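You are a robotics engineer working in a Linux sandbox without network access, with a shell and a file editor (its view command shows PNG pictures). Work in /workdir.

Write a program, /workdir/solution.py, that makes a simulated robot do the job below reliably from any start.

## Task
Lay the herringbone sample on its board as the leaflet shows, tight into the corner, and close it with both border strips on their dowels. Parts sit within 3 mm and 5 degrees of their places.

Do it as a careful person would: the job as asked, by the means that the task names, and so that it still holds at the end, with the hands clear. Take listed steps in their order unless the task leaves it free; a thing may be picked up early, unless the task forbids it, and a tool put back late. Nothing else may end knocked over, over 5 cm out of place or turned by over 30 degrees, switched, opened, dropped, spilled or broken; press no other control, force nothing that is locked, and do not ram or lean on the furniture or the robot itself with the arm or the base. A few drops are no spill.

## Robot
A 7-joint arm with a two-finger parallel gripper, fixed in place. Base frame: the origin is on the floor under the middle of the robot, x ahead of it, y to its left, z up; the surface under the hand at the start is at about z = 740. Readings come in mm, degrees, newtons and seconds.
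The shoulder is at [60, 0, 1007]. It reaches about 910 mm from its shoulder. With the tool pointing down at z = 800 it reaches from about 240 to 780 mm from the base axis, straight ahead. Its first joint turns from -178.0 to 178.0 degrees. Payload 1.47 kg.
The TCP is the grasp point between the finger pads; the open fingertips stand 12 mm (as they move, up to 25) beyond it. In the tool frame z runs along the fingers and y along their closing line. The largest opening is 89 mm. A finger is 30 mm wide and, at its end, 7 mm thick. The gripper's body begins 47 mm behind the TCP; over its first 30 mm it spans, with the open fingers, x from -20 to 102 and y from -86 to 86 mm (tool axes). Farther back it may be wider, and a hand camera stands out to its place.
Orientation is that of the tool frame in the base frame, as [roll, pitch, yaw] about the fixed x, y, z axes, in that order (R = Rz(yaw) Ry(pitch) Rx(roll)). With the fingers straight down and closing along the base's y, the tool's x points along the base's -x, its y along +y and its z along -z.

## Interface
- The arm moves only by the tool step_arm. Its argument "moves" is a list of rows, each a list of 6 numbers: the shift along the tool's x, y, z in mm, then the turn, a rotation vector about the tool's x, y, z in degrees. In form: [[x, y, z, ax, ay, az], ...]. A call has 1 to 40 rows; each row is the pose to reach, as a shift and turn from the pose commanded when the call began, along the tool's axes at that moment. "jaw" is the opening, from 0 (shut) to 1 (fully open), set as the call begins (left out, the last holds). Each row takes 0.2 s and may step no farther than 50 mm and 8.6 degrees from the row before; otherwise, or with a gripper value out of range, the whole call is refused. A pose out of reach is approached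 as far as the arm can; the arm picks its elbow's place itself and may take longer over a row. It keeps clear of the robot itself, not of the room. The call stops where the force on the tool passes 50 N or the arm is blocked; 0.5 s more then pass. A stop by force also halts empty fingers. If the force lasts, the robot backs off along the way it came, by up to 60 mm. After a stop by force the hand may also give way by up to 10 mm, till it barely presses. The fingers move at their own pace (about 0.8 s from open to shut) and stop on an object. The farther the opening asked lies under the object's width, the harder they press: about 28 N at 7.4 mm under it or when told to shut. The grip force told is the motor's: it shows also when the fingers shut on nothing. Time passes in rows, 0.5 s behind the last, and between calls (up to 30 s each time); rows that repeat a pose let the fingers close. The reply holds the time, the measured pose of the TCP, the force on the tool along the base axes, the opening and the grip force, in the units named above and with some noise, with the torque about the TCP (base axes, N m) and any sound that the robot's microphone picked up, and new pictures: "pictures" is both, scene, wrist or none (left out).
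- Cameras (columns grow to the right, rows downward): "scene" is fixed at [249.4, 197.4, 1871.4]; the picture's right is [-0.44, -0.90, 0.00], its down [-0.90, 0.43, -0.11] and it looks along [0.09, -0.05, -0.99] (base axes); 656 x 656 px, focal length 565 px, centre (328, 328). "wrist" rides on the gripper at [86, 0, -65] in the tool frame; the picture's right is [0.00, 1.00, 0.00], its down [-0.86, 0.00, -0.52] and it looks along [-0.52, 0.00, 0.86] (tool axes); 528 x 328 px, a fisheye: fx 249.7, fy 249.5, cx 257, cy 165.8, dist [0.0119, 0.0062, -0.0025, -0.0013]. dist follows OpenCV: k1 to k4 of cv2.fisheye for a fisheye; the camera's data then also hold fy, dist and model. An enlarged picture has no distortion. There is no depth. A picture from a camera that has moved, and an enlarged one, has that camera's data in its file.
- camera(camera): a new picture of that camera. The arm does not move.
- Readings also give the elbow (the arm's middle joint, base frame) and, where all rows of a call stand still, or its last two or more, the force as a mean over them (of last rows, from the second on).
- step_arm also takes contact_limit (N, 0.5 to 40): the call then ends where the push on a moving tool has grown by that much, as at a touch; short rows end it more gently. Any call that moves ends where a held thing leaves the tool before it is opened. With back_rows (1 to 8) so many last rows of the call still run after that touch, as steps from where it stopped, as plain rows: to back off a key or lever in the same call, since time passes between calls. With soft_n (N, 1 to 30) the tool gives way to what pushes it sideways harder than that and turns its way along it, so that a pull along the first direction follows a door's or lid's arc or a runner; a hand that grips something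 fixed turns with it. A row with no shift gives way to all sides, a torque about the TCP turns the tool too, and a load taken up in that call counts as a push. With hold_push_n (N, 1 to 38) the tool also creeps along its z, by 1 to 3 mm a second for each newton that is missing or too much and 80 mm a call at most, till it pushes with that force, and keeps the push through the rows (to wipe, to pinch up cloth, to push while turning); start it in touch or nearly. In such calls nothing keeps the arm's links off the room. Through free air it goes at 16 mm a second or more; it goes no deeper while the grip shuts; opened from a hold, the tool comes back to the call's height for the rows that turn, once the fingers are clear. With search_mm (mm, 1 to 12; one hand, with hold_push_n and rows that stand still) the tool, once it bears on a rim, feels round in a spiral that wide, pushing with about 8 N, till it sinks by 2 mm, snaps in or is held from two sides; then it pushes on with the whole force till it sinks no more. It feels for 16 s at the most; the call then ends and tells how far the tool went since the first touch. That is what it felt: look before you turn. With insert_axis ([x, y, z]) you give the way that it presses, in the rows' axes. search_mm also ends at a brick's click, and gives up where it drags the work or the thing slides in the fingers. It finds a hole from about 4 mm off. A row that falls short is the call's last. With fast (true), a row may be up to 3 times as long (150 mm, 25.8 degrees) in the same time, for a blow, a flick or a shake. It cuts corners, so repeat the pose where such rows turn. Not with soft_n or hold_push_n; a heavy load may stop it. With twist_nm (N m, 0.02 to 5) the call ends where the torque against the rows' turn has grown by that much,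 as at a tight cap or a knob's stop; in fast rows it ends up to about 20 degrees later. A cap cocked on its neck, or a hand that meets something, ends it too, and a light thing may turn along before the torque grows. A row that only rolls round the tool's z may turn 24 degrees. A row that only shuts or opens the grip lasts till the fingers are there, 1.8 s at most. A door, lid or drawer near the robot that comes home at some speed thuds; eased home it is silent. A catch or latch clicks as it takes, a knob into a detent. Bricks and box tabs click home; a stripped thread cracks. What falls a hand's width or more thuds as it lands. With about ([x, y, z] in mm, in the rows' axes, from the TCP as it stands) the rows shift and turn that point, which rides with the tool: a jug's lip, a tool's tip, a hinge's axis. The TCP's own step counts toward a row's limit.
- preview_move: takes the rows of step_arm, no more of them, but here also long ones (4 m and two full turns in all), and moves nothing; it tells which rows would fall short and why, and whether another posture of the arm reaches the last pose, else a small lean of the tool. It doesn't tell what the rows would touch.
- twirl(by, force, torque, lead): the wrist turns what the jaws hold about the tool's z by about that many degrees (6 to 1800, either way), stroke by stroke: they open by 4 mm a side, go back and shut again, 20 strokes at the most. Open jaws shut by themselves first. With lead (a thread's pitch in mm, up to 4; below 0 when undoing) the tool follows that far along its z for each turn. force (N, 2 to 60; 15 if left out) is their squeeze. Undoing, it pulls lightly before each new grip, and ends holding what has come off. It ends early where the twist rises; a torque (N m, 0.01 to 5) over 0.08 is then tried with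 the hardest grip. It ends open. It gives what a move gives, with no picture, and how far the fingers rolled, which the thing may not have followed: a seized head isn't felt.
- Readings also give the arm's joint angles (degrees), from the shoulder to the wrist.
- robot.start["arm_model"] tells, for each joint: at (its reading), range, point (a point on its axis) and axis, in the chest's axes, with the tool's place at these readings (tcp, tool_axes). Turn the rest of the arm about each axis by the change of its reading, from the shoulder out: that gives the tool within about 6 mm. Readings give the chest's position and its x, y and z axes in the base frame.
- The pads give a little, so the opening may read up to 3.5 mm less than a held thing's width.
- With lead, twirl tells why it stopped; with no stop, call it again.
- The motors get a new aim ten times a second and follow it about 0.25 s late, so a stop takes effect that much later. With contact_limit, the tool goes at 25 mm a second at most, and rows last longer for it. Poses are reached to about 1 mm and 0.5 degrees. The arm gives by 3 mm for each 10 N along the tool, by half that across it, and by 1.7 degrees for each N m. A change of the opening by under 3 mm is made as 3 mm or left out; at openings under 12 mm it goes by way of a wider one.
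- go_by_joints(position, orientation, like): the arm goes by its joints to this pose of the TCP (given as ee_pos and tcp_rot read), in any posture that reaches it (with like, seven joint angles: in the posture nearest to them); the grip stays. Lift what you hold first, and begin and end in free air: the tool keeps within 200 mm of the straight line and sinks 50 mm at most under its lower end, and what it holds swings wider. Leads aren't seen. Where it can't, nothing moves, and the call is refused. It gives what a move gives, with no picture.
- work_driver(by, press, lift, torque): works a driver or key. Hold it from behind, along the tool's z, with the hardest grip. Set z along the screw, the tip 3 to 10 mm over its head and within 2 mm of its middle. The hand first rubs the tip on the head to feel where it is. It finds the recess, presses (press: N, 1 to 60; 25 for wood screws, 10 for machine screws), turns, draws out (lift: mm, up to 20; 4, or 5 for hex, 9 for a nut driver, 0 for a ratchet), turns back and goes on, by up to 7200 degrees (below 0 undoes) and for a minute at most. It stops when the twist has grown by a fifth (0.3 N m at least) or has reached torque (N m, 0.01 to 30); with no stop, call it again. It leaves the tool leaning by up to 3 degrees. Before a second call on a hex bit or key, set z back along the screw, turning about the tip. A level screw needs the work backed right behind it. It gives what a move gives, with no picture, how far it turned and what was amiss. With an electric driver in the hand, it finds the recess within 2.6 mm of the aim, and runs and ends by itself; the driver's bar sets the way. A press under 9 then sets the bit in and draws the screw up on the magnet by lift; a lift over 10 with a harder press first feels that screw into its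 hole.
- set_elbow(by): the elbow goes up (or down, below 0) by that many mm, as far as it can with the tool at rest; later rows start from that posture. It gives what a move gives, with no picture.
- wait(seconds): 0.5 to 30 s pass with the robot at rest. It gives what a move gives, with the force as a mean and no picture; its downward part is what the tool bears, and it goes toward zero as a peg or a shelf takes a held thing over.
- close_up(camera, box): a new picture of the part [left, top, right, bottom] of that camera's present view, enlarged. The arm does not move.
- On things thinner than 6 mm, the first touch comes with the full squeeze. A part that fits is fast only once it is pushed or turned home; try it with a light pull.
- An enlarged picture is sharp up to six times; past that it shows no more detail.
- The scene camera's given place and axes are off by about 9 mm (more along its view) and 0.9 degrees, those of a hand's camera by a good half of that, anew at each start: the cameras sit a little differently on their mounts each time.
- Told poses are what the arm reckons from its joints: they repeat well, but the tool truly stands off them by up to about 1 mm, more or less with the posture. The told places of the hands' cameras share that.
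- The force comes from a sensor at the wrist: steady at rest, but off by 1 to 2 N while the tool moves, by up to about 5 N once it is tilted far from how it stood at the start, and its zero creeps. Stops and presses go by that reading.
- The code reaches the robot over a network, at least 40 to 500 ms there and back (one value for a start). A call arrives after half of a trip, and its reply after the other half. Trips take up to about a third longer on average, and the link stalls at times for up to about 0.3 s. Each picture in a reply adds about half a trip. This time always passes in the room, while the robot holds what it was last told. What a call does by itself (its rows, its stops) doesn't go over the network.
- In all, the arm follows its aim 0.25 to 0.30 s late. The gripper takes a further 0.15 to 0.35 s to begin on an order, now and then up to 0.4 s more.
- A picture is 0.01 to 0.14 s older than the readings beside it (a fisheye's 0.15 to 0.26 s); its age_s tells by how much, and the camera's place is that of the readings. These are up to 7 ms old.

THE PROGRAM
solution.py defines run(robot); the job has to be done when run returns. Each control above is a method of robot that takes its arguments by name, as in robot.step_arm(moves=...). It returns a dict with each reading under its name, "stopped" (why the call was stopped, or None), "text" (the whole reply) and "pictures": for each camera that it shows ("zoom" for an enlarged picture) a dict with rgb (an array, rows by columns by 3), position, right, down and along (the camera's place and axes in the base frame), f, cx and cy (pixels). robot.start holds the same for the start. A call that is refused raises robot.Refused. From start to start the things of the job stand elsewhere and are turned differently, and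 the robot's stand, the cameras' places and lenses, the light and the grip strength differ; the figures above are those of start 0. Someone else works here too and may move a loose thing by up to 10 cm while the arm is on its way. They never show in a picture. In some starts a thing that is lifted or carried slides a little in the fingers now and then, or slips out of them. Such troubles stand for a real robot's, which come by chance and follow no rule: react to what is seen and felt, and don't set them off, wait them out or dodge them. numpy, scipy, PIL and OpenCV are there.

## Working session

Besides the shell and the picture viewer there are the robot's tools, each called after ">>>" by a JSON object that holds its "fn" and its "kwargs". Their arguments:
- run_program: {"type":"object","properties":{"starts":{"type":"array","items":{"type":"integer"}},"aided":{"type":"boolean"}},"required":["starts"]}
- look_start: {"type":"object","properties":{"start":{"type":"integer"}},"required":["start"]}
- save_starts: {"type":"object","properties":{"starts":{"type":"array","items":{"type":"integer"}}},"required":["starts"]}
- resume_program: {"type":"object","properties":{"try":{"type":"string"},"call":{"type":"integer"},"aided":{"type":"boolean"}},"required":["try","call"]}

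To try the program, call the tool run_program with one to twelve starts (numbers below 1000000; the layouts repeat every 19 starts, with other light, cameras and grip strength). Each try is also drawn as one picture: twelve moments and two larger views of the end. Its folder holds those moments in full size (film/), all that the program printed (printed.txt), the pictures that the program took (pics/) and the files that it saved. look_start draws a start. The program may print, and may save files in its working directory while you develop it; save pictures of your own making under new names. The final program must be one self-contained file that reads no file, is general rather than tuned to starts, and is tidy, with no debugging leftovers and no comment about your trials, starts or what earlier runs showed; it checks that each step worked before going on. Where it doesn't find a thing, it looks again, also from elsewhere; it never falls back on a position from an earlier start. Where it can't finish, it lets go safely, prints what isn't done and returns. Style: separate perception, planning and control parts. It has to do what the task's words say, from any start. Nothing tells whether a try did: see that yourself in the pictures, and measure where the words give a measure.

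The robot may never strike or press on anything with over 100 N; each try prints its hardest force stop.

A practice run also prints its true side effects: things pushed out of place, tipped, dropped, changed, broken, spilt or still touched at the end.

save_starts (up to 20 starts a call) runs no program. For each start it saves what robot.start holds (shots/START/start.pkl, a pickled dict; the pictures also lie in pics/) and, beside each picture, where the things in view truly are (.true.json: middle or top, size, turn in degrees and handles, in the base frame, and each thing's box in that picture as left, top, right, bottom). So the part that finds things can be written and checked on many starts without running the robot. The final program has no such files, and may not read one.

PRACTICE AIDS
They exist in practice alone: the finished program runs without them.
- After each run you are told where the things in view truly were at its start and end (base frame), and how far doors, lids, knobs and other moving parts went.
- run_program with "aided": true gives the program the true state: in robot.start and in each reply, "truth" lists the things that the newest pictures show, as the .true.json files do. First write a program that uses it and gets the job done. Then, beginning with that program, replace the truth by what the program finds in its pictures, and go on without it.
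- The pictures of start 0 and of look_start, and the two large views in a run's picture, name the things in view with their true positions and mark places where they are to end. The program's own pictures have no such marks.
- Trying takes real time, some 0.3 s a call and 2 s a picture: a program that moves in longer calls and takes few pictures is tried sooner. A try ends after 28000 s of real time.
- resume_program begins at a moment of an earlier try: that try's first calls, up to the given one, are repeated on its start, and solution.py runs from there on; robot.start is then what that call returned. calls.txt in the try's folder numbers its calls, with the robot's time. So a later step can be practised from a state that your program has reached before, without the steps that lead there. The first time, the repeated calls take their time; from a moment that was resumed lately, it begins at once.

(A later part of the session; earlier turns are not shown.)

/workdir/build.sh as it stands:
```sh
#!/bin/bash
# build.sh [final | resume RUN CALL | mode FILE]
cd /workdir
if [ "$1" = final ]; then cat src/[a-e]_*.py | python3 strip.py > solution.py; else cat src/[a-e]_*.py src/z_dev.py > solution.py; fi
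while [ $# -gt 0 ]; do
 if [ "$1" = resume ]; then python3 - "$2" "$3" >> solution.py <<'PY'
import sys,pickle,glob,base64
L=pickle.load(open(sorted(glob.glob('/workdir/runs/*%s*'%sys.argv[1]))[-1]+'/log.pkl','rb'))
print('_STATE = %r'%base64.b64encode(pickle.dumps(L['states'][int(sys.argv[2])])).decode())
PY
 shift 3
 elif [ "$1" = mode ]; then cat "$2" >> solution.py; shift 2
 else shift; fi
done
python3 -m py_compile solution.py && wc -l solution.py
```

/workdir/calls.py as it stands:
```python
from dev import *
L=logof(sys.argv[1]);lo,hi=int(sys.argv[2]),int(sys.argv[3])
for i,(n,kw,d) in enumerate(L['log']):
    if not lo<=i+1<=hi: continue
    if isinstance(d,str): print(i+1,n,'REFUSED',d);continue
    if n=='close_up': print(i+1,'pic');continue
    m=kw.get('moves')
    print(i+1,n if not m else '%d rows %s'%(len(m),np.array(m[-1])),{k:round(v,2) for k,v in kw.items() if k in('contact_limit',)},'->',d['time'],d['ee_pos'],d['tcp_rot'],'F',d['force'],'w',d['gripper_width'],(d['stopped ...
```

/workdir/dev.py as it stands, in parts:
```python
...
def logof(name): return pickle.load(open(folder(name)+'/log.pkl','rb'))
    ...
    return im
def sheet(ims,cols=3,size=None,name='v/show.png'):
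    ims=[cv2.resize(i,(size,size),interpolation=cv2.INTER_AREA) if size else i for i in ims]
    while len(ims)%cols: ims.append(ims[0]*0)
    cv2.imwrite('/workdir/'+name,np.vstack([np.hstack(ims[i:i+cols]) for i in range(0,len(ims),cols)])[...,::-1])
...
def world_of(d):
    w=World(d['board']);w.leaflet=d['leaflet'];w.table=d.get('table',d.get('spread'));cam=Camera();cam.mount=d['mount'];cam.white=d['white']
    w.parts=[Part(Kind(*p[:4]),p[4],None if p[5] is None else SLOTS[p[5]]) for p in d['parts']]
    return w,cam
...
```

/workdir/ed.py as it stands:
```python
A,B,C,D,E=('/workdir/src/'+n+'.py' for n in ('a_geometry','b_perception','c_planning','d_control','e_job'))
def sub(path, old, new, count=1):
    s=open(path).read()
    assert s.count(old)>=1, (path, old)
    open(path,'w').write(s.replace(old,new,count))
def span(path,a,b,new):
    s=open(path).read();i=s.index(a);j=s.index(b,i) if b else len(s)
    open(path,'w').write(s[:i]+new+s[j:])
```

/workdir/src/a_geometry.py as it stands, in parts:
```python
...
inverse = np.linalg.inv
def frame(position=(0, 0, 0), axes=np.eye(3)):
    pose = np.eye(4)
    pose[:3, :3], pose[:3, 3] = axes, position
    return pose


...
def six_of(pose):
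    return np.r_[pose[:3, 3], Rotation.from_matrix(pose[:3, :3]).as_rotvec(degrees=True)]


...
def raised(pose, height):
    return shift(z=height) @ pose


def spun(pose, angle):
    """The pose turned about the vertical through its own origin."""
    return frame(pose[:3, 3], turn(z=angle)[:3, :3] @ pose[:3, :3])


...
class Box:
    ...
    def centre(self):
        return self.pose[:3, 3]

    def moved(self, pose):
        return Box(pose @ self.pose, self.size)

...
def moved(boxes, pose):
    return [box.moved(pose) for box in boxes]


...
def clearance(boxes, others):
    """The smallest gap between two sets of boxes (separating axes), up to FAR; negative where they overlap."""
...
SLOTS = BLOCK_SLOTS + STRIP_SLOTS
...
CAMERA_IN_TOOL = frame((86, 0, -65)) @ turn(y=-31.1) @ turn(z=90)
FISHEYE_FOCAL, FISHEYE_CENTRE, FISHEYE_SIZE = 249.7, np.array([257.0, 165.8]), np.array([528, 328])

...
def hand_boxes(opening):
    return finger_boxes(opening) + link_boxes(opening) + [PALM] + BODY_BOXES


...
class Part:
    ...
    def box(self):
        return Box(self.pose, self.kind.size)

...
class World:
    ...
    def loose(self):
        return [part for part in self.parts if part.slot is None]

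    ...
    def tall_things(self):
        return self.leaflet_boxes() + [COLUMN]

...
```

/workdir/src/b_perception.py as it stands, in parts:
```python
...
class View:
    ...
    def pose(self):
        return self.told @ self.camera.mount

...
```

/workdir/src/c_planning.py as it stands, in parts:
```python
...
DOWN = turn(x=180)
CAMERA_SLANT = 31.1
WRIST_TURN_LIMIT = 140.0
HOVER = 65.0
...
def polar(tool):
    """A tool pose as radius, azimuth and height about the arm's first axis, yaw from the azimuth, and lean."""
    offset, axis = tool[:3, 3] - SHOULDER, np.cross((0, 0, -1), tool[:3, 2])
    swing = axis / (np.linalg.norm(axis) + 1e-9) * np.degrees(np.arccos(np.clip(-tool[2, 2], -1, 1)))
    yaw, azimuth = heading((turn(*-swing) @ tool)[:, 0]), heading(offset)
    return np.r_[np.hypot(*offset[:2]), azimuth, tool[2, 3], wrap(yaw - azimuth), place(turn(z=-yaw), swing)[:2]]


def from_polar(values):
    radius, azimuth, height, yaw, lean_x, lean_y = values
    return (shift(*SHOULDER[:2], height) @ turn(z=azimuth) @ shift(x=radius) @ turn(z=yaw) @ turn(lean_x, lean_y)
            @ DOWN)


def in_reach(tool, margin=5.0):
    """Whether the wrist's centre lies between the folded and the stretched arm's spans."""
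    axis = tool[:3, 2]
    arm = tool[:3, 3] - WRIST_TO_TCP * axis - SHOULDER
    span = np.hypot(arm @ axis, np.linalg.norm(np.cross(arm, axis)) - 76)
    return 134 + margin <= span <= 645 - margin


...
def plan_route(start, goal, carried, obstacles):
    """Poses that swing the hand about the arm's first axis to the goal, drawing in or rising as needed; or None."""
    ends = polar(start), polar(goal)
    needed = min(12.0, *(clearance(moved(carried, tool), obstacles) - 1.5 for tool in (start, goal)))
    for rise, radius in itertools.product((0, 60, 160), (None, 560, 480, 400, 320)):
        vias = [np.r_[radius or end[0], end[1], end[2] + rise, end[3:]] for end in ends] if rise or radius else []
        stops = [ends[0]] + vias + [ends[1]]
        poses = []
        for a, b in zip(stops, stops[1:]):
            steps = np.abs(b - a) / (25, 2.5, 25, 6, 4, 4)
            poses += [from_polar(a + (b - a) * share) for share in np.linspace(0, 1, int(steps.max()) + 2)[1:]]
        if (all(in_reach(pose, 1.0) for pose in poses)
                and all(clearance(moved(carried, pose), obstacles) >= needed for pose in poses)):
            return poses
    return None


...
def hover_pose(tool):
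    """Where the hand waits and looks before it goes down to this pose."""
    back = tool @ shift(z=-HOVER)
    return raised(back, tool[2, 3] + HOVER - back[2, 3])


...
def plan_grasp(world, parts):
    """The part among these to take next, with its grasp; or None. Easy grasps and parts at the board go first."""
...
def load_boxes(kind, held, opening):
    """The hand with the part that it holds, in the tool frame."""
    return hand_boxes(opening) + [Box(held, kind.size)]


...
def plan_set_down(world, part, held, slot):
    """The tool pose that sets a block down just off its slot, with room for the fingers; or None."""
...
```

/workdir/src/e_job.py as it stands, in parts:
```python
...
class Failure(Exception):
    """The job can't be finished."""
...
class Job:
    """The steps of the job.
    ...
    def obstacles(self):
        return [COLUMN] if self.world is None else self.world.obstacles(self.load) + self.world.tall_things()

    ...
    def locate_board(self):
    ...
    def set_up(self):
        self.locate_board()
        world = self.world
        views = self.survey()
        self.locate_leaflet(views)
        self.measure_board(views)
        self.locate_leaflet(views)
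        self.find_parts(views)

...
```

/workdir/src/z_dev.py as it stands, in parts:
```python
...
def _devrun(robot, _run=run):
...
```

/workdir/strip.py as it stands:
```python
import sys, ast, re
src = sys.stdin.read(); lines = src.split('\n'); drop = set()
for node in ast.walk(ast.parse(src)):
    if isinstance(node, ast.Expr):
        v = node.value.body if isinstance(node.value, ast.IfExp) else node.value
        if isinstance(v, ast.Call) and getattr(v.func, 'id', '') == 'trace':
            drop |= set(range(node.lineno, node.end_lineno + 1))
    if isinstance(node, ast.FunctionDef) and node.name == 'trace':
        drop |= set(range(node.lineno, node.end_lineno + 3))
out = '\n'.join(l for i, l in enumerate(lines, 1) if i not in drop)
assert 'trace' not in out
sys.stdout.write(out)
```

```bash
cd /workdir; cat > t6.py <<'E'
from dev import *
name='030_start23'
S=logof(name)['states'];L=logof(name)['log']
w,cam=world_of(S[251]);aim=S[251]['aim']
print('leaflet',six_of(w.leaflet),'board',six_of(w.board))
part=min(w.loose(),key=lambda p:np.linalg.norm(p.box.centre[:2]-(671,348)))
p,g=plan_grasp(w,[part]);goal=hover_pose(p.pose@g.relative)
obs=w.obstacles()+w.tall_things()
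def show(start,goal,carried,obs):
    ends = polar(start), polar(goal);print(*ends)
    print('needed',[clearance(moved(carried, tool), obs) for tool in (start, goal)],[in_reach(t,1) for t in (start,goal)])
    for rise, radius in itertools.product((0, 60, 160), (None, 560, 480, 400, 320)):
        vias = [np.r_[radius or end[0], end[1], end[2] + rise, end[3:]] for end in ends] if rise or radius else []
        stops = [ends[0]] + vias + [ends[1]];poses=[]
        for a, b in zip(stops, stops[1:]):
            steps = np.abs(b - a) / (25, 2.5, 25, 6, 4, 4)
            poses += [from_polar(a + (b - a) * share) for share in np.linspace(0, 1, int(steps.max()) + 2)[1:]]
        c=[clearance(moved(carried, pose), obs) for pose in poses];i=int(np.argmin(c))
        print(rise,radius,all(in_reach(p,1) for p in poses),round(min(c),1),i,len(poses),polar(poses[i]))
show(aim,goal,hand_boxes(89),obs)
d=L[264][2];tool=frame(d['ee_pos'],Rotation.from_euler('xyz',d['tcp_rot'],degrees=True).as_matrix())
held=inverse(g.relative);t=plan_set_down(w,p,held,SLOTS[7]);t=spun(t,-np.copysign(10,polar(t)[3]));t=raised(t,tool[2,3]-t[2,3])
show(tool,t,load_boxes(p.kind,held,40),w.obstacles(p)+w.tall_things())
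E
python3 t6.py; python3 calls.py 030_start23 261 268
```

```text
leaflet [628.   16.  740.    0.    0.    3.5] board [ 525.5  149.9  752.    -0.    -0.  -180. ]
[419.8  -4.  869.2   3.8  -0.  -11.1] [703.6  29.7 835.1 -75.9   0.    0. ]
needed [np.float64(83.10899565169463), np.float64(16.914674818570575)] [np.True_, np.True_]
0 None True -45.1 10 14 [642.8  22.5 842.4 -58.8  -0.   -2.4]
0 560 True -0.1 23 26 [655.7  29.7 835.1 -75.9  -0.   -0. ]
0 480 True 0.4 23 26 [653.9  29.7 835.1 -75.9  -0.   -0. ]
0 400 True -0.3 25 28 [656.9  29.7 835.1 -75.9  -0.   -0. ]
0 320 True -0.0 31 34 [655.6  29.7 835.1 -75.9  -0.   -0. ]
60 None True -26.0 14 20 [663.   24.9 900.  -64.5  -0.   -1.6]
60 560 True 6.2 23 26 [655.7  29.7 855.1 -75.9  -0.   -0. ]
60 480 True 4.5 23 26 [653.9  29.7 848.4 -75.9  -0.   -0. ]
60 400 True 2.6 27 30 [656.9  29.7 844.3 -75.9  -0.   -0. ]
60 320 True 2.3 31 34 [655.6  29.7 842.6 -75.9  -0.   -0. ]
160 None False 16.9 25 28 [703.6  29.7 880.8 -75.9  -0.   -0. ]
160 560 True 7.9 26 28 [683.1  29.7 858.  -75.9  -0.   -0. ]
160 480 True 6.0 28 30 [678.7  29.7 852.9 -75.9  -0.   -0. ]
160 400 True 6.6 32 34 [680.2  29.7 847.4 -75.9  -0.   -0. ]
160 320 True 6.2 34 37 [655.6  29.7 855.1 -75.9  -0.   -0. ]
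[703.4  29.8 816.8 -75.8   0.1   0.2] [346.7   0.9 816.8  79.1   0.    0. ]
needed [np.float64(17.4232930070674), np.float64(15.699999999999932)] [np.True_, np.True_]
0 None True -46.8 5 26 [621.   23.1 816.8 -40.    0.1   0.2]
0 560 True -22.2 22 41 [560.   10.9 816.8  25.5   0.    0.1]
0 480 True -4.3 1 41 [653.7  29.8 816.8 -75.8   0.1   0.2]
0 400 True -3.0 1 42 [656.7  29.8 816.8 -75.8   0.1   0.2]
0 320 True -3.6 1 44 [655.4  29.8 816.8 -75.8   0.1   0.2]
60 None True -27.2 7 32 [634.8  24.2 876.8 -46.    0.1   0.2]
60 560 True 1.0 1 41 [655.6  29.8 836.8 -75.8   0.1   0.2]
60 480 True -0.7 1 41 [653.7  29.8 830.1 -75.8   0.1   0.2]
60 400 True -2.7 1 42 [656.7  29.8 826.  -75.8   0.1   0.2]
60 320 True -2.9 1 45 [655.4  29.8 824.3 -75.8   0.1   0.2]
160 None False 15.7 39 40 [346.7   0.9 816.8  79.1   0.    0. ]
160 560 True 7.4 1 42 [662.4  29.8 862.5 -75.8   0.1   0.2]
160 480 True 6.3 1 42 [653.7  29.8 852.4 -75.8   0.1   0.2]
160 400 True 2.1 1 46 [656.7  29.8 841.4 -75.8   0.1   0.2]
160 320 True 1.0 1 49 [655.4  29.8 836.8 -75.8   0.1   0.2]
261 pic
262 2 rows [-0.2 -0.  43.1 -0.   0.  -0. ] {} -> 518.6 [670.6, 349.3, 792.6] [-179.9, 0.1, -46.0] F [0.1, 0.5, -0.1] w 55.9  
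263 7 rows [ 0.   0.  22.1 -0.   0.   0. ] {'contact_limit': 6} -> 520.9 [670.6, 349.2, 769.8] [-179.9, 0.1, -46.0] F [-0.1, 0.3, -0.3] w 55.9  
264 1 rows [ 0.  0.  0.  0.  0. -0.] {} -> 522.9 [670.4, 349.2, 769.8] [-179.9, 0.1, -46.0] F [0.3, 0.2, -0.1] w 39.6  
265 3 rows [  0.    0.  -46.8   0.    0.   -0. ] {} -> 524.5 [670.5, 349.3, 816.8] [-179.9, 0.2, -46.0] F [0.0, 0.4, -1.0] w 39.6  
266 1 rows [ 0.  0. -0.  0.  0.  0.] {} -> 525.6 [670.6, 349.0, 816.6] [-179.9, 0.1, -46.0] F [0.1, 0.4, -0.9] w 39.6  
267 2 rows [ -0.  -0. -30.   0.   0.   0.] {} -> 527.0 [670.5, 349.3, 847.0] [-179.9, 0.1, -45.9] F [0.1, 0.4, -1.1] w 39.6  
268 11 rows [-138.6  214.5    0.1    0.1   -0.     4.2] {} -> 530.1 [419.8, 300.7, 846.7] [179.7, 0.1, -50.4] F [0.2, 0.5, -0.9] w 39.6  
```

View /workdir/runs/030_start23/film.png

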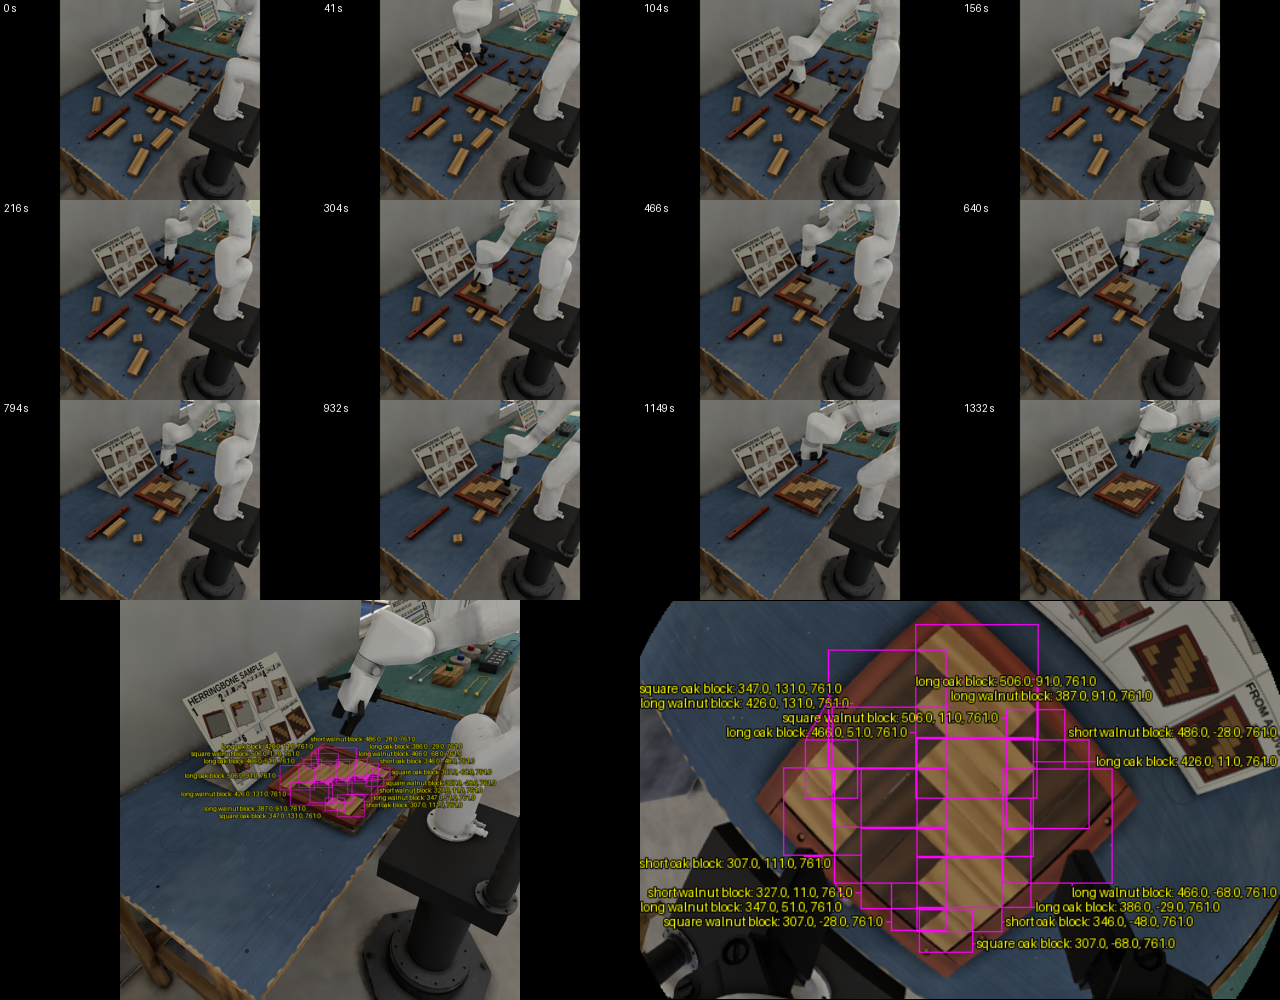

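```bash
cd /workdir; python3 - <<'E'
from ed import *
sub(C,'''    """Poses that swing the hand about the arm's first axis to the goal, drawing in or rising as needed; or None."""''',
'''    """Poses that swing the hand about the arm's first axis to the goal; or None.

    Where something is in the way, the hand draws in, rises or swings wide at both ends.
    """''')
sub(C,'''    for rise, radius in itertools.product((0, 60, 160), (None, 560, 480, 400, 320)):
        vias = [np.r_[radius or end[0], end[1], end[2] + rise, end[3:]] for end in ends] if rise or radius else []
        stops = [ends[0]] + vias + [ends[1]]
''','''    for wide, rise, radius in itertools.product((0, 9), (0, 60, 160), (None, 560, 480, 400, 320)):
        vias = [np.r_[radius or end[0], end[1] + np.copysign(wide, end[1] - other[1]), end[2] + rise, end[3:]]
                for end, other in (ends, ends[::-1]) if wide or rise or radius]
        stops = [ends[0]] + vias + [ends[1]]
''')
sub(A,"FISHEYE_FOCAL, FISHEYE_CENTRE, FISHEYE_SIZE = 249.7, np.array([257.0, 165.8]), np.array([528, 328])","FISHEYE_FOCAL, FISHEYE_CENTRE = 249.7, np.array([257.0, 165.8])")
sub(C,"CAMERA_SLANT = 31.1\n","")
sub(E,"""        self.locate_board()
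        world = self.world
""","""        self.locate_board()
""")
E
cat >> t6.py <<'E'
print('ROUTES', [None if r is None else len(r) for r in (plan_route(aim,goal,hand_boxes(89),obs), plan_route(tool,t,load_boxes(p.kind,held,40),w.obstacles(p)+w.tall_things()))])
E
python3 t6.py | tail -1
cat > modes/drag.py <<'E'
def _drag(robot):
    class Done(BaseException): pass
    advance = Job.advance; dragged = set(); grasp = plan_grasp; veto = [False]
    def adv(job, slot):
        if SLOTS.index(slot) > 10: raise Failure('enough')
        veto[0] = SLOTS.index(slot) > 7 and slot not in dragged; dragged.add(slot)
        return advance(job, slot)
    globals()['plan_grasp'] = lambda world, parts: None if veto[0] else grasp(world, parts)
    Job.advance = adv
    try: _devrun.__defaults__[0](robot)
    finally: globals()['plan_grasp'] = grasp
_MODE = _drag
E
./build.sh resume 030_start23 251 mode modes/drag.py
```

```text
ROUTES [34, 41]
2068 solution.py
```

>>> {"fn": "resume_program", "kwargs": {"try": "030_start23", "call": 251, "aided": true}}

```text
start 23: the program ran to its end; ended at 843 s after 165 calls; force stops 0; side effects: none; picture: runs/031_start23/film.png
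truly, at the start (base frame, mm): long oak block middle [254.0, 493.0, 749.0], turned 102.0 degrees; square walnut block middle [631.0, -376.0, 749.0], turned -33.0 degrees; long walnut block middle [238.0, -324.0, 749.0], turned -89.0 degrees; long oak block middle [239.0, 340.0, 749.0], turned -94.0 degrees; square oak block middle [332.0, 405.0, 749.0], turned -45.0 degrees; short walnut block middle [238.0, -142.0, 749.0], turned 100.0 degrees; long walnut block middle [313.0, -295.0, 749.0], turned -89.0 degrees; long oak block middle [670.0, 350.0, 749.0], turned -46.0 degrees; short oak block middle [230.0, 207.0, 749.0], turned 179.0 degrees; long walnut block middle [371.0, -465.0, 749.0], turned 78.0 degrees; long walnut block middle [653.0, -257.0, 749.0], turned 153.0 degrees; long oak block middle [468.0, 415.0, 749.0], turned -89.0 degrees; short walnut block middle [337.0, -169.0, 749.0], turned -47.0 degrees; short oak block middle [332.0, 229.0, 749.0], turned -83.0 degrees; square walnut block middle [398.0, -257.0, 749.0], turned 29.0 degrees; square oak block middle [394.0, 222.0, 749.0], turned -90.0 degrees
truly, at the end (base frame, mm): long oak block middle [466.0, 51.0, 761.0], turned 90.0 degrees; square walnut block middle [506.0, 11.0, 761.0], turned 90.0 degrees; long walnut block middle [426.0, 131.0, 761.0], turned 0.0 degrees; long oak block middle [506.0, 91.0, 761.0], turned -90.0 degrees; square oak block middle [332.0, 405.0, 749.0], turned -45.0 degrees; short walnut block middle [238.0, -142.0, 749.0], turned 100.0 degrees; long walnut block middle [386.0, 91.0, 761.0], turned 0.0 degrees; long oak block middle [426.0, 12.0, 761.0], turned 90.0 degrees; short oak block middle [307.0, 111.0, 761.0], turned -90.0 degrees; long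 walnut block middle [347.0, 51.0, 761.0], turned -180.0 degrees; long walnut block middle [465.0, -68.0, 761.0], turned -180.0 degrees; long oak block middle [468.0, 415.0, 749.0], turned -89.0 degrees; short walnut block middle [486.0, -28.0, 761.0], turned 0.0 degrees; short oak block middle [330.0, 263.0, 749.0], turned -83.0 degrees; square walnut block middle [398.0, -257.0, 749.0], turned 29.0 degrees; square oak block middle [347.0, 131.0, 761.0], turned -90.0 degrees
Stopping: enough.
Not done, or not seen in place: long oak block at row 4, column 4; short walnut block at row 5, column 4; short oak block at row 5, column 5; square walnut block at row 6, column 5; square oak block at row 6, column 6; near border strip; right border strip.
calls 165 cpu 6
```

```bash
cd /workdir; grep -v -E "candidate|push" $(ls -d runs/*_start23 | tail -1)/trace.txt | cut -c1-190 | head -60
```

```text
[0] long oak block at row 3, column 3 1
[0]   pick long oak block 19.0 [671.2 348.6 749.5   0.    0.  133.8] cost 0.0 [703.6  29.7 770.1 -75.9   0.    0. ]
[3]   sight long oak block [0.8 0.3 0.1] 1.0
[11]   hold [ 0.8  0.8 -0.1 -0.  -0.  -0. ] 0.93 39.6
[13]   down True -0.4 [0.2 0.6 0.4 0.  0.1 0. ]
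[14] long oak block at row 3, column 3 2
[32]   laid long oak block at row 3, column 3 [-0.2 -0.4  0. ] -0.3969579497102984 1.0
[32] short oak block at row 6, column 1 1
[32]   drag short oak block [332.6 228.  749.5   0.    0.   96.8] [-4.1 34.8  0. ]
[45]   search around [332.6 228.  759. ] missing []
[45] short oak block at row 6, column 1 2
[45]   pick short oak block 19.0 [230.3 206.5 749.5   0.    0.  178.6] cost 0.0 [267.6  50.5 770.1 -51.9  -0.   -0. ]
[47]   sight short oak block [-0.3  0.1  0.1] 1.0
[53]   hold [ 0.9  0.8 -0.5 -0.2 -0.  -0.1] 0.89 39.6
[55]   down True -0.3 [ 0.2  0.   0.4  0.2  0.1 -0.2]
[56] short oak block at row 6, column 1 3
[78]   laid short oak block at row 6, column 1 [-0.6  0.3  0. ] -0.16749619040932373 1.0
[78] long walnut block at row 4, column 3 1
[78]   drag long walnut block [ 653.1 -257.3  749.5    0.     0.   152.7] [-31.1  16.1   0. ]
[91]   search around [ 653.1 -257.3  759. ] missing []
[91] long walnut block at row 4, column 3 2
[91]   pick long walnut block 19.0 [ 370.7 -465.4  749.5    0.     0.    78.5] cost 0.0 [559.6 -56.3 770.1 -45.3   0.    0. ]
[94]   sight long walnut block [-0.2  0.  -0.1] 1.0
[101]   hold [-0.3  0.5 -0.2 -0.  -0.  -0. ] 0.96 39.6
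[103]   down True -0.2 [ 0.2 -0.4  0.2  0.1  0.1  0.1]
[104] long walnut block at row 4, column 3 3
[122]   laid long walnut block at row 4, column 3 [-0.7 -0.5  0. ] 0.40387970654482785 0.96
[122] long walnut block at row 1, column 6 1
[122]   drag long walnut block [ 622.2 -241.4  749.5    0.     0.   152.7] [ -2.9 -34.9   0. ]
[135]   search around [ 622.2 -241.4  759. ] missing []
[135] long walnut block at row 1, column 6 2
[135]   pick long walnut block 19.0 [ 620.9 -275.2  749.5    0.     0.   147.5] cost 0.0 [624.8 -26.1 770.1  -6.4   0.    0. ]
[137]   sight long walnut block [-0.  -0.1 -0. ] 1.0
[143]   hold [-0.1  0.5 -1.   0.  -0.  -0.1] 0.93 39.6
[145]   down True -2.5 [0.2 0.4 2.5 0.1 0.1 0.1]
[146] long walnut block at row 1, column 6 3
[164]   laid long walnut block at row 1, column 6 [ 0.1 -0.4  0. ] 0.18059183002711165 1.0
[164] long oak block at row 4, column 4 1
[164] Stopping: enough.
[165] Not done, or not seen in place: long oak block at row 4, column 4; short walnut block at row 5, column 4; short oak block at row 5, column 5; square walnut block at row 6, column 5; sq
```

```bash
cd /workdir; ./build.sh final; awk 'length>120{print FILENAME": "FNR}' solution.py; grep -n -i -E "trace|debug|open\(|pickle|truth|start [0-9]|TODO" solution.py; cp solution.py final_032.py; md5sum solution.py
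```

```text
1973 solution.py
479fa46d78ca02ca426e617036ed0ce8  solution.py
```

>>> {"fn": "run_program", "kwargs": {"starts": [34,35,37,42,44]}}

```text
start 34: the program ran to its end; ended at 1518 s after 731 calls; force stops 0; side effects: none; picture: runs/032_start34/film.png
truly, at the start (base frame, mm): long oak block middle [598.0, 374.0, 749.0], turned 54.0 degrees; square walnut block middle [509.0, -159.0, 749.0], turned -85.0 degrees; long walnut block middle [345.0, -267.0, 749.0], turned -87.0 degrees; long oak block middle [374.0, 459.0, 749.0], turned 43.0 degrees; square oak block middle [530.0, 586.0, 749.0], turned 171.0 degrees; short walnut block middle [339.0, -120.0, 749.0], turned 104.0 degrees; long walnut block middle [429.0, -345.0, 749.0], turned -87.0 degrees; long oak block middle [605.0, 254.0, 749.0], turned -4.0 degrees; short oak block middle [495.0, 296.0, 749.0], turned 93.0 degrees; long walnut block middle [493.0, -307.0, 749.0], turned -94.0 degrees; long walnut block middle [568.0, -337.0, 749.0], turned 103.0 degrees; long oak block middle [398.0, 607.0, 749.0], turned 174.0 degrees; short walnut block middle [414.0, -178.0, 749.0], turned -86.0 degrees; short oak block middle [393.0, 266.0, 749.0], turned -170.0 degrees; square walnut block middle [592.0, -100.0, 749.0], turned 71.0 degrees; square oak block middle [381.0, 363.0, 749.0], turned -85.0 degrees
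truly, at the end (base frame, mm): long oak block middle [566.0, 101.0, 761.0], turned 90.0 degrees; square walnut block middle [407.0, 22.0, 761.0], turned -90.0 degrees; long walnut block middle [487.0, 141.0, 761.0], turned 0.0 degrees; long oak block middle [606.0, 141.0, 761.0], turned 90.0 degrees; square oak block middle [407.0, -17.0, 761.0], turned 90.0 degrees; short walnut block middle [586.0, 22.0, 761.0], turned 180.0 degrees; long walnut block middle [566.0, -18.0, 761.0], turned 0.0 degrees; long oak block middle [486.0, 21.0, 761.0], turned 90.0 degrees; short oak block middle [407.0, 161.0, 761.0], turned 90.0 degrees; long walnut block middle [446.0, 101.0, 761.0], turned 0.0 degrees; long walnut block middle [526.0, 181.0, 761.0], turned 180.0 degrees; long oak block middle [526.0, 61.0, 761.0], turned -90.0 degrees; short walnut block middle [427.0, 62.0, 761.0], turned 0.0 degrees; short oak block middle [447.0, 1.0, 761.0], turned -90.0 degrees; square walnut block middle [606.0, 61.0, 761.0], turned 90.0 degrees; square oak block middle [447.0, 181.0, 761.0], turned -90.0 degrees
Taking stock again: the fingers missed the long walnut block.
Taking stock again: the fingers missed the long oak block.
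Taking stock again: the arm was stopped (stopped in row 8: the held thing left the tool; the commanded pose is now the measured one).
Taking stock again: the arm was stopped (stopped in row 3: the held thing left the tool; the commanded pose is now the measured one).
Taking stock again: the arm was stopped (stopped in row 3: the held thing left the tool; the commanded pose is now the measured one).
The sample is laid and closed with both border strips.

start 35: the program ran to its end; ended at 1428 s after 674 calls; force stops 0; side effects: none; picture: runs/032_start35/film.png
truly, at the start (base frame, mm): long oak block middle [458.0, 409.0, 749.0], turned -91.0 degrees; square walnut block middle [621.0, -192.0, 749.0], turned -85.0 degrees; long walnut block middle [431.0, -376.0, 749.0], turned -90.0 degrees; long oak block middle [532.0, 478.0, 749.0], turned 89.0 degrees; square oak block middle [611.0, 162.0, 749.0], turned 13.0 degrees; short walnut block middle [441.0, -213.0, 749.0], turned -179.0 degrees; long walnut block middle [518.0, -356.0, 749.0], turned -89.0 degrees; long oak block middle [557.0, 314.0, 749.0], turned -91.0 degrees; short oak block middle [464.0, 282.0, 749.0], turned 90.0 degrees; long walnut block middle [627.0, -397.0, 749.0], turned -86.0 degrees; long walnut block middle [591.0, -513.0, 749.0], turned 9.0 degrees; long oak block middle [631.0, 270.0, 749.0], turned -76.0 degrees; short walnut block middle [436.0, -278.0, 749.0], turned -3.0 degrees; short oak block middle [534.0, 181.0, 749.0], turned 102.0 degrees; square walnut block middle [546.0, -228.0, 749.0], turned 25.0 degrees; square oak block middle [417.0, 161.0, 749.0], turned -119.0 degrees
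truly, at the end (base frame, mm): long oak block middle [706.0, 41.0, 761.0], turned -90.0 degrees; square walnut block middle [706.0, -39.0, 761.0], turned 0.0 degrees; long walnut block middle [626.0, 81.0, 761.0], turned 0.0 degrees; long oak block middle [666.0, 1.0, 761.0], turned 90.0 degrees; square oak block middle [547.0, 81.0, 761.0], turned -90.0 degrees; short walnut block middle [686.0, -78.0, 761.0], turned 180.0 degrees; long walnut block middle [546.0, 1.0, 761.0], turned 0.0 degrees; long oak block middle [586.0, -79.0, 761.0], turned 90.0 degrees; short oak block middle [547.0, -98.0, 761.0], turned -90.0 degrees; long walnut block middle [586.0, 41.0, 761.0], turned 0.0 degrees; long walnut block middle [666.0, -118.0, 761.0], turned 0.0 degrees; long oak block middle [626.0, -39.0, 761.0], turned 90.0 degrees; short walnut block middle [526.0, -38.0, 761.0], turned 0.0 degrees; short oak block middle [507.0, 61.0, 761.0], turned 90.0 degrees; square walnut block middle [507.0, -78.0, 761.0], turned 90.0 degrees; square oak block middle [507.0, -117.0, 761.0], turned -180.0 degrees
Taking stock again: the arm was stopped (stopped in row 1: the held thing left the tool; the commanded pose is now the measured one).
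Taking stock again: the arm was stopped (stopped in row 3: the held thing left the tool; the commanded pose is now the measured one).
Taking stock again: the arm was stopped (stopped in row 11: the held thing left the tool; the commanded pose is now the measured one).
The sample is laid and closed with both border strips.

start 37: the program ran to its end; ended at 1163 s after 594 calls; force stops 0; side effects: none; picture: runs/032_start37/film.png
truly, at the start (base frame, mm): long oak block middle [287.0, 398.0, 749.0], turned -99.0 degrees; square walnut block middle [464.0, -253.0, 749.0], turned 31.0 degrees; long walnut block middle [297.0, -365.0, 749.0], turned -99.0 degrees; long oak block middle [514.0, 477.0, 749.0], turned -84.0 degrees; square oak block middle [372.0, 382.0, 749.0], turned 15.0 degrees; short walnut block middle [504.0, -160.0, 749.0], turned 161.0 degrees; long walnut block middle [377.0, -343.0, 749.0], turned -90.0 degrees; long oak block middle [441.0, 424.0, 749.0], turned -86.0 degrees; short oak block middle [294.0, 272.0, 749.0], turned -33.0 degrees; long walnut block middle [435.0, -364.0, 749.0], turned -91.0 degrees; long walnut block middle [522.0, -438.0, 749.0], turned -97.0 degrees; long oak block middle [697.0, 323.0, 749.0], turned -82.0 degrees; short walnut block middle [359.0, -160.0, 749.0], turned -90.0 degrees; short oak block middle [429.0, 234.0, 749.0], turned -61.0 degrees; square walnut block middle [545.0, -322.0, 749.0], turned -43.0 degrees; square oak block middle [503.0, 334.0, 749.0], turned -88.0 degrees
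truly, at the end (base frame, mm): long oak block middle [556.0, 91.0, 761.0], turned -90.0 degrees; square walnut block middle [357.0, -28.0, 761.0], turned 90.0 degrees; long walnut block middle [476.0, 131.0, 761.0], turned 0.0 degrees; long oak block middle [476.0, 11.0, 761.0], turned -90.0 degrees; square oak block middle [357.0, -67.0, 761.0], turned 0.0 degrees; short walnut block middle [377.0, 12.0, 761.0], turned -180.0 degrees; long walnut block middle [396.0, 51.0, 761.0], turned 0.0 degrees; long oak block middle [516.0, 51.0, 761.0], turned -90.0 degrees; short oak block middle [397.0, -48.0, 761.0], turned -90.0 degrees; long walnut block middle [516.0, -68.0, 761.0], turned 0.0 degrees; long walnut block middle [437.0, 91.0, 761.0], turned 0.0 degrees; long oak block middle [436.0, -29.0, 761.0], turned 90.0 degrees; short walnut block middle [536.0, -28.0, 761.0], turned 0.0 degrees; short oak block middle [357.0, 111.0, 761.0], turned -90.0 degrees; square walnut block middle [556.0, 11.0, 761.0], turned 90.0 degrees; square oak block middle [397.0, 131.0, 761.0], turned -90.0 degrees
The sample is laid and closed with both border strips.

start 42: the program ran to its end; ended at 1111 s after 630 calls; force stops 0; side effects: none; picture: runs/032_start42/film.png
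truly, at the start (base frame, mm): long oak block middle [254.0, 493.0, 749.0], turned 102.0 degrees; square walnut block middle [631.0, -376.0, 749.0], turned -33.0 degrees; long walnut block middle [238.0, -324.0, 749.0], turned -89.0 degrees; long oak block middle [239.0, 340.0, 749.0], turned -94.0 degrees; square oak block middle [332.0, 405.0, 749.0], turned -45.0 degrees; short walnut block middle [238.0, -142.0, 749.0], turned 100.0 degrees; long walnut block middle [313.0, -295.0, 749.0], turned -89.0 degrees; long oak block middle [670.0, 350.0, 749.0], turned -46.0 degrees; short oak block middle [230.0, 207.0, 749.0], turned 179.0 degrees; long walnut block middle [371.0, -465.0, 749.0], turned 78.0 degrees; long walnut block middle [653.0, -257.0, 749.0], turned 153.0 degrees; long oak block middle [468.0, 415.0, 749.0], turned -89.0 degrees; short walnut block middle [337.0, -169.0, 749.0], turned -47.0 degrees; short oak block middle [332.0, 229.0, 749.0], turned -83.0 degrees; square walnut block middle [398.0, -257.0, 749.0], turned 29.0 degrees; square oak block middle [394.0, 222.0, 749.0], turned -90.0 degrees
truly, at the end (base frame, mm): long oak block middle [466.0, 51.0, 761.0], turned 90.0 degrees; square walnut block middle [506.0, 11.0, 761.0], turned 90.0 degrees; long walnut block middle [426.0, 131.0, 761.0], turned 0.0 degrees; long oak block middle [506.0, 91.0, 761.0], turned -90.0 degrees; square oak block middle [307.0, -67.0, 761.0], turned -90.0 degrees; short walnut block middle [327.0, 12.0, 761.0], turned -180.0 degrees; long walnut block middle [387.0, 91.0, 761.0], turned 0.0 degrees; long oak block middle [426.0, 11.0, 761.0], turned 90.0 degrees; short oak block middle [307.0, 111.0, 761.0], turned -90.0 degrees; long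 walnut block middle [347.0, 51.0, 761.0], turned -180.0 degrees; long walnut block middle [466.0, -68.0, 761.0], turned 180.0 degrees; long oak block middle [386.0, -29.0, 761.0], turned 90.0 degrees; short walnut block middle [486.0, -28.0, 761.0], turned 0.0 degrees; short oak block middle [347.0, -48.0, 761.0], turned 90.0 degrees; square walnut block middle [307.0, -28.0, 761.0], turned 90.0 degrees; square oak block middle [347.0, 131.0, 761.0], turned -90.0 degrees
Taking stock again: the long oak block is not where it was.
The sample is laid and closed with both border strips.

start 44: the program ran to its end; ended at 1226 s after 698 calls; force stops 0; side effects: none; picture: runs/032_start44/film.png
truly, at the start (base frame, mm): long oak block middle [450.0, 425.0, 749.0], turned -104.0 degrees; square walnut block middle [603.0, -190.0, 749.0], turned 63.0 degrees; long walnut block middle [434.0, -404.0, 749.0], turned -92.0 degrees; long oak block middle [524.0, 458.0, 749.0], turned -93.0 degrees; square oak block middle [677.0, 319.0, 749.0], turned 94.0 degrees; short walnut block middle [492.0, -143.0, 749.0], turned 5.0 degrees; long walnut block middle [518.0, -374.0, 749.0], turned -79.0 degrees; long oak block middle [625.0, 472.0, 749.0], turned -30.0 degrees; short oak block middle [493.0, 237.0, 749.0], turned -117.0 degrees; long walnut block middle [600.0, -366.0, 749.0], turned -85.0 degrees; long walnut block middle [670.0, -379.0, 749.0], turned -96.0 degrees; long oak block middle [814.0, 321.0, 749.0], turned 107.0 degrees; short walnut block middle [499.0, -250.0, 749.0], turned 107.0 degrees; short oak block middle [585.0, 298.0, 749.0], turned 62.0 degrees; square walnut block middle [814.0, -268.0, 749.0], turned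 -70.0 degrees; square oak block middle [635.0, 209.0, 749.0], turned -69.0 degrees
truly, at the end (base frame, mm): long oak block middle [706.0, 91.0, 761.0], turned -90.0 degrees; square walnut block middle [706.0, 11.0, 761.0], turned 180.0 degrees; long walnut block middle [587.0, 91.0, 761.0], turned 0.0 degrees; long oak block middle [666.0, 51.0, 761.0], turned -90.0 degrees; square oak block middle [507.0, -67.0, 761.0], turned 90.0 degrees; short walnut block middle [526.0, 12.0, 761.0], turned 0.0 degrees; long walnut block middle [626.0, 131.0, 761.0], turned 0.0 degrees; long oak block middle [626.0, 11.0, 761.0], turned -90.0 degrees; short oak block middle [507.0, 111.0, 761.0], turned 90.0 degrees; long walnut block middle [546.0, 51.0, 761.0], turned 0.0 degrees; long walnut block middle [666.0, -68.0, 761.0], turned 0.0 degrees; long oak block middle [586.0, -29.0, 761.0], turned 90.0 degrees; short walnut block middle [686.0, -28.0, 761.0], turned 180.0 degrees; short oak block middle [547.0, -49.0, 761.0], turned -90.0 degrees; square walnut block middle [507.0, -28.0, 761.0], turned -90.0 degrees; square oak block middle [547.0, 131.0, 761.0], turned 0.0 degrees
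Taking stock again: the arm was stopped (stopped in row 17: the held thing left the tool; the commanded pose is now the measured one).
Taking stock again: the arm was stopped (stopped in row 8: the held thing left the tool; the commanded pose is now the measured one).
Taking stock again: the fingers missed the long oak block.
Taking stock again: the long oak block sits oddly in the fingers.
The sample is laid and closed with both border strips.
```

```bash
cd /workdir; md5sum solution.py final_032.py; ls runs/032_start34; ls runs/032_start34/pics | tail -4
cat > ends.py <<'E'
import sys,glob,cv2,numpy as np
ims=[]
for r in sys.argv[1:]:
    fs=sorted(glob.glob(r+'/pics/*.png')+glob.glob(r+'/pics/*.jpg'))
    big=[f for f in fs[-8:] if cv2.imread(f).shape[0]==cv2.imread(f).shape[1]]
    im=cv2.imread(big[-1]);im=cv2.resize(im,(520,520),interpolation=cv2.INTER_AREA)
    cv2.putText(im,r.split('/')[-1],(5,20),0,.6,(0,255,255),2);ims.append(im)
while len(ims)%3: ims.append(ims[0]*0)
cv2.imwrite('v/show.png',np.vstack([np.hstack(ims[i:i+3]) for i in range(0,len(ims),3)]))
E
python3 ends.py runs/032_*
```

```text
479fa46d78ca02ca426e617036ed0ce8  solution.py
479fa46d78ca02ca426e617036ed0ce8  final_032.py
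calls.txt
film
film.png
pics
printed.txt
solution.py
791_zoom.json
791_zoom.png
794_zoom.json
794_zoom.png
```

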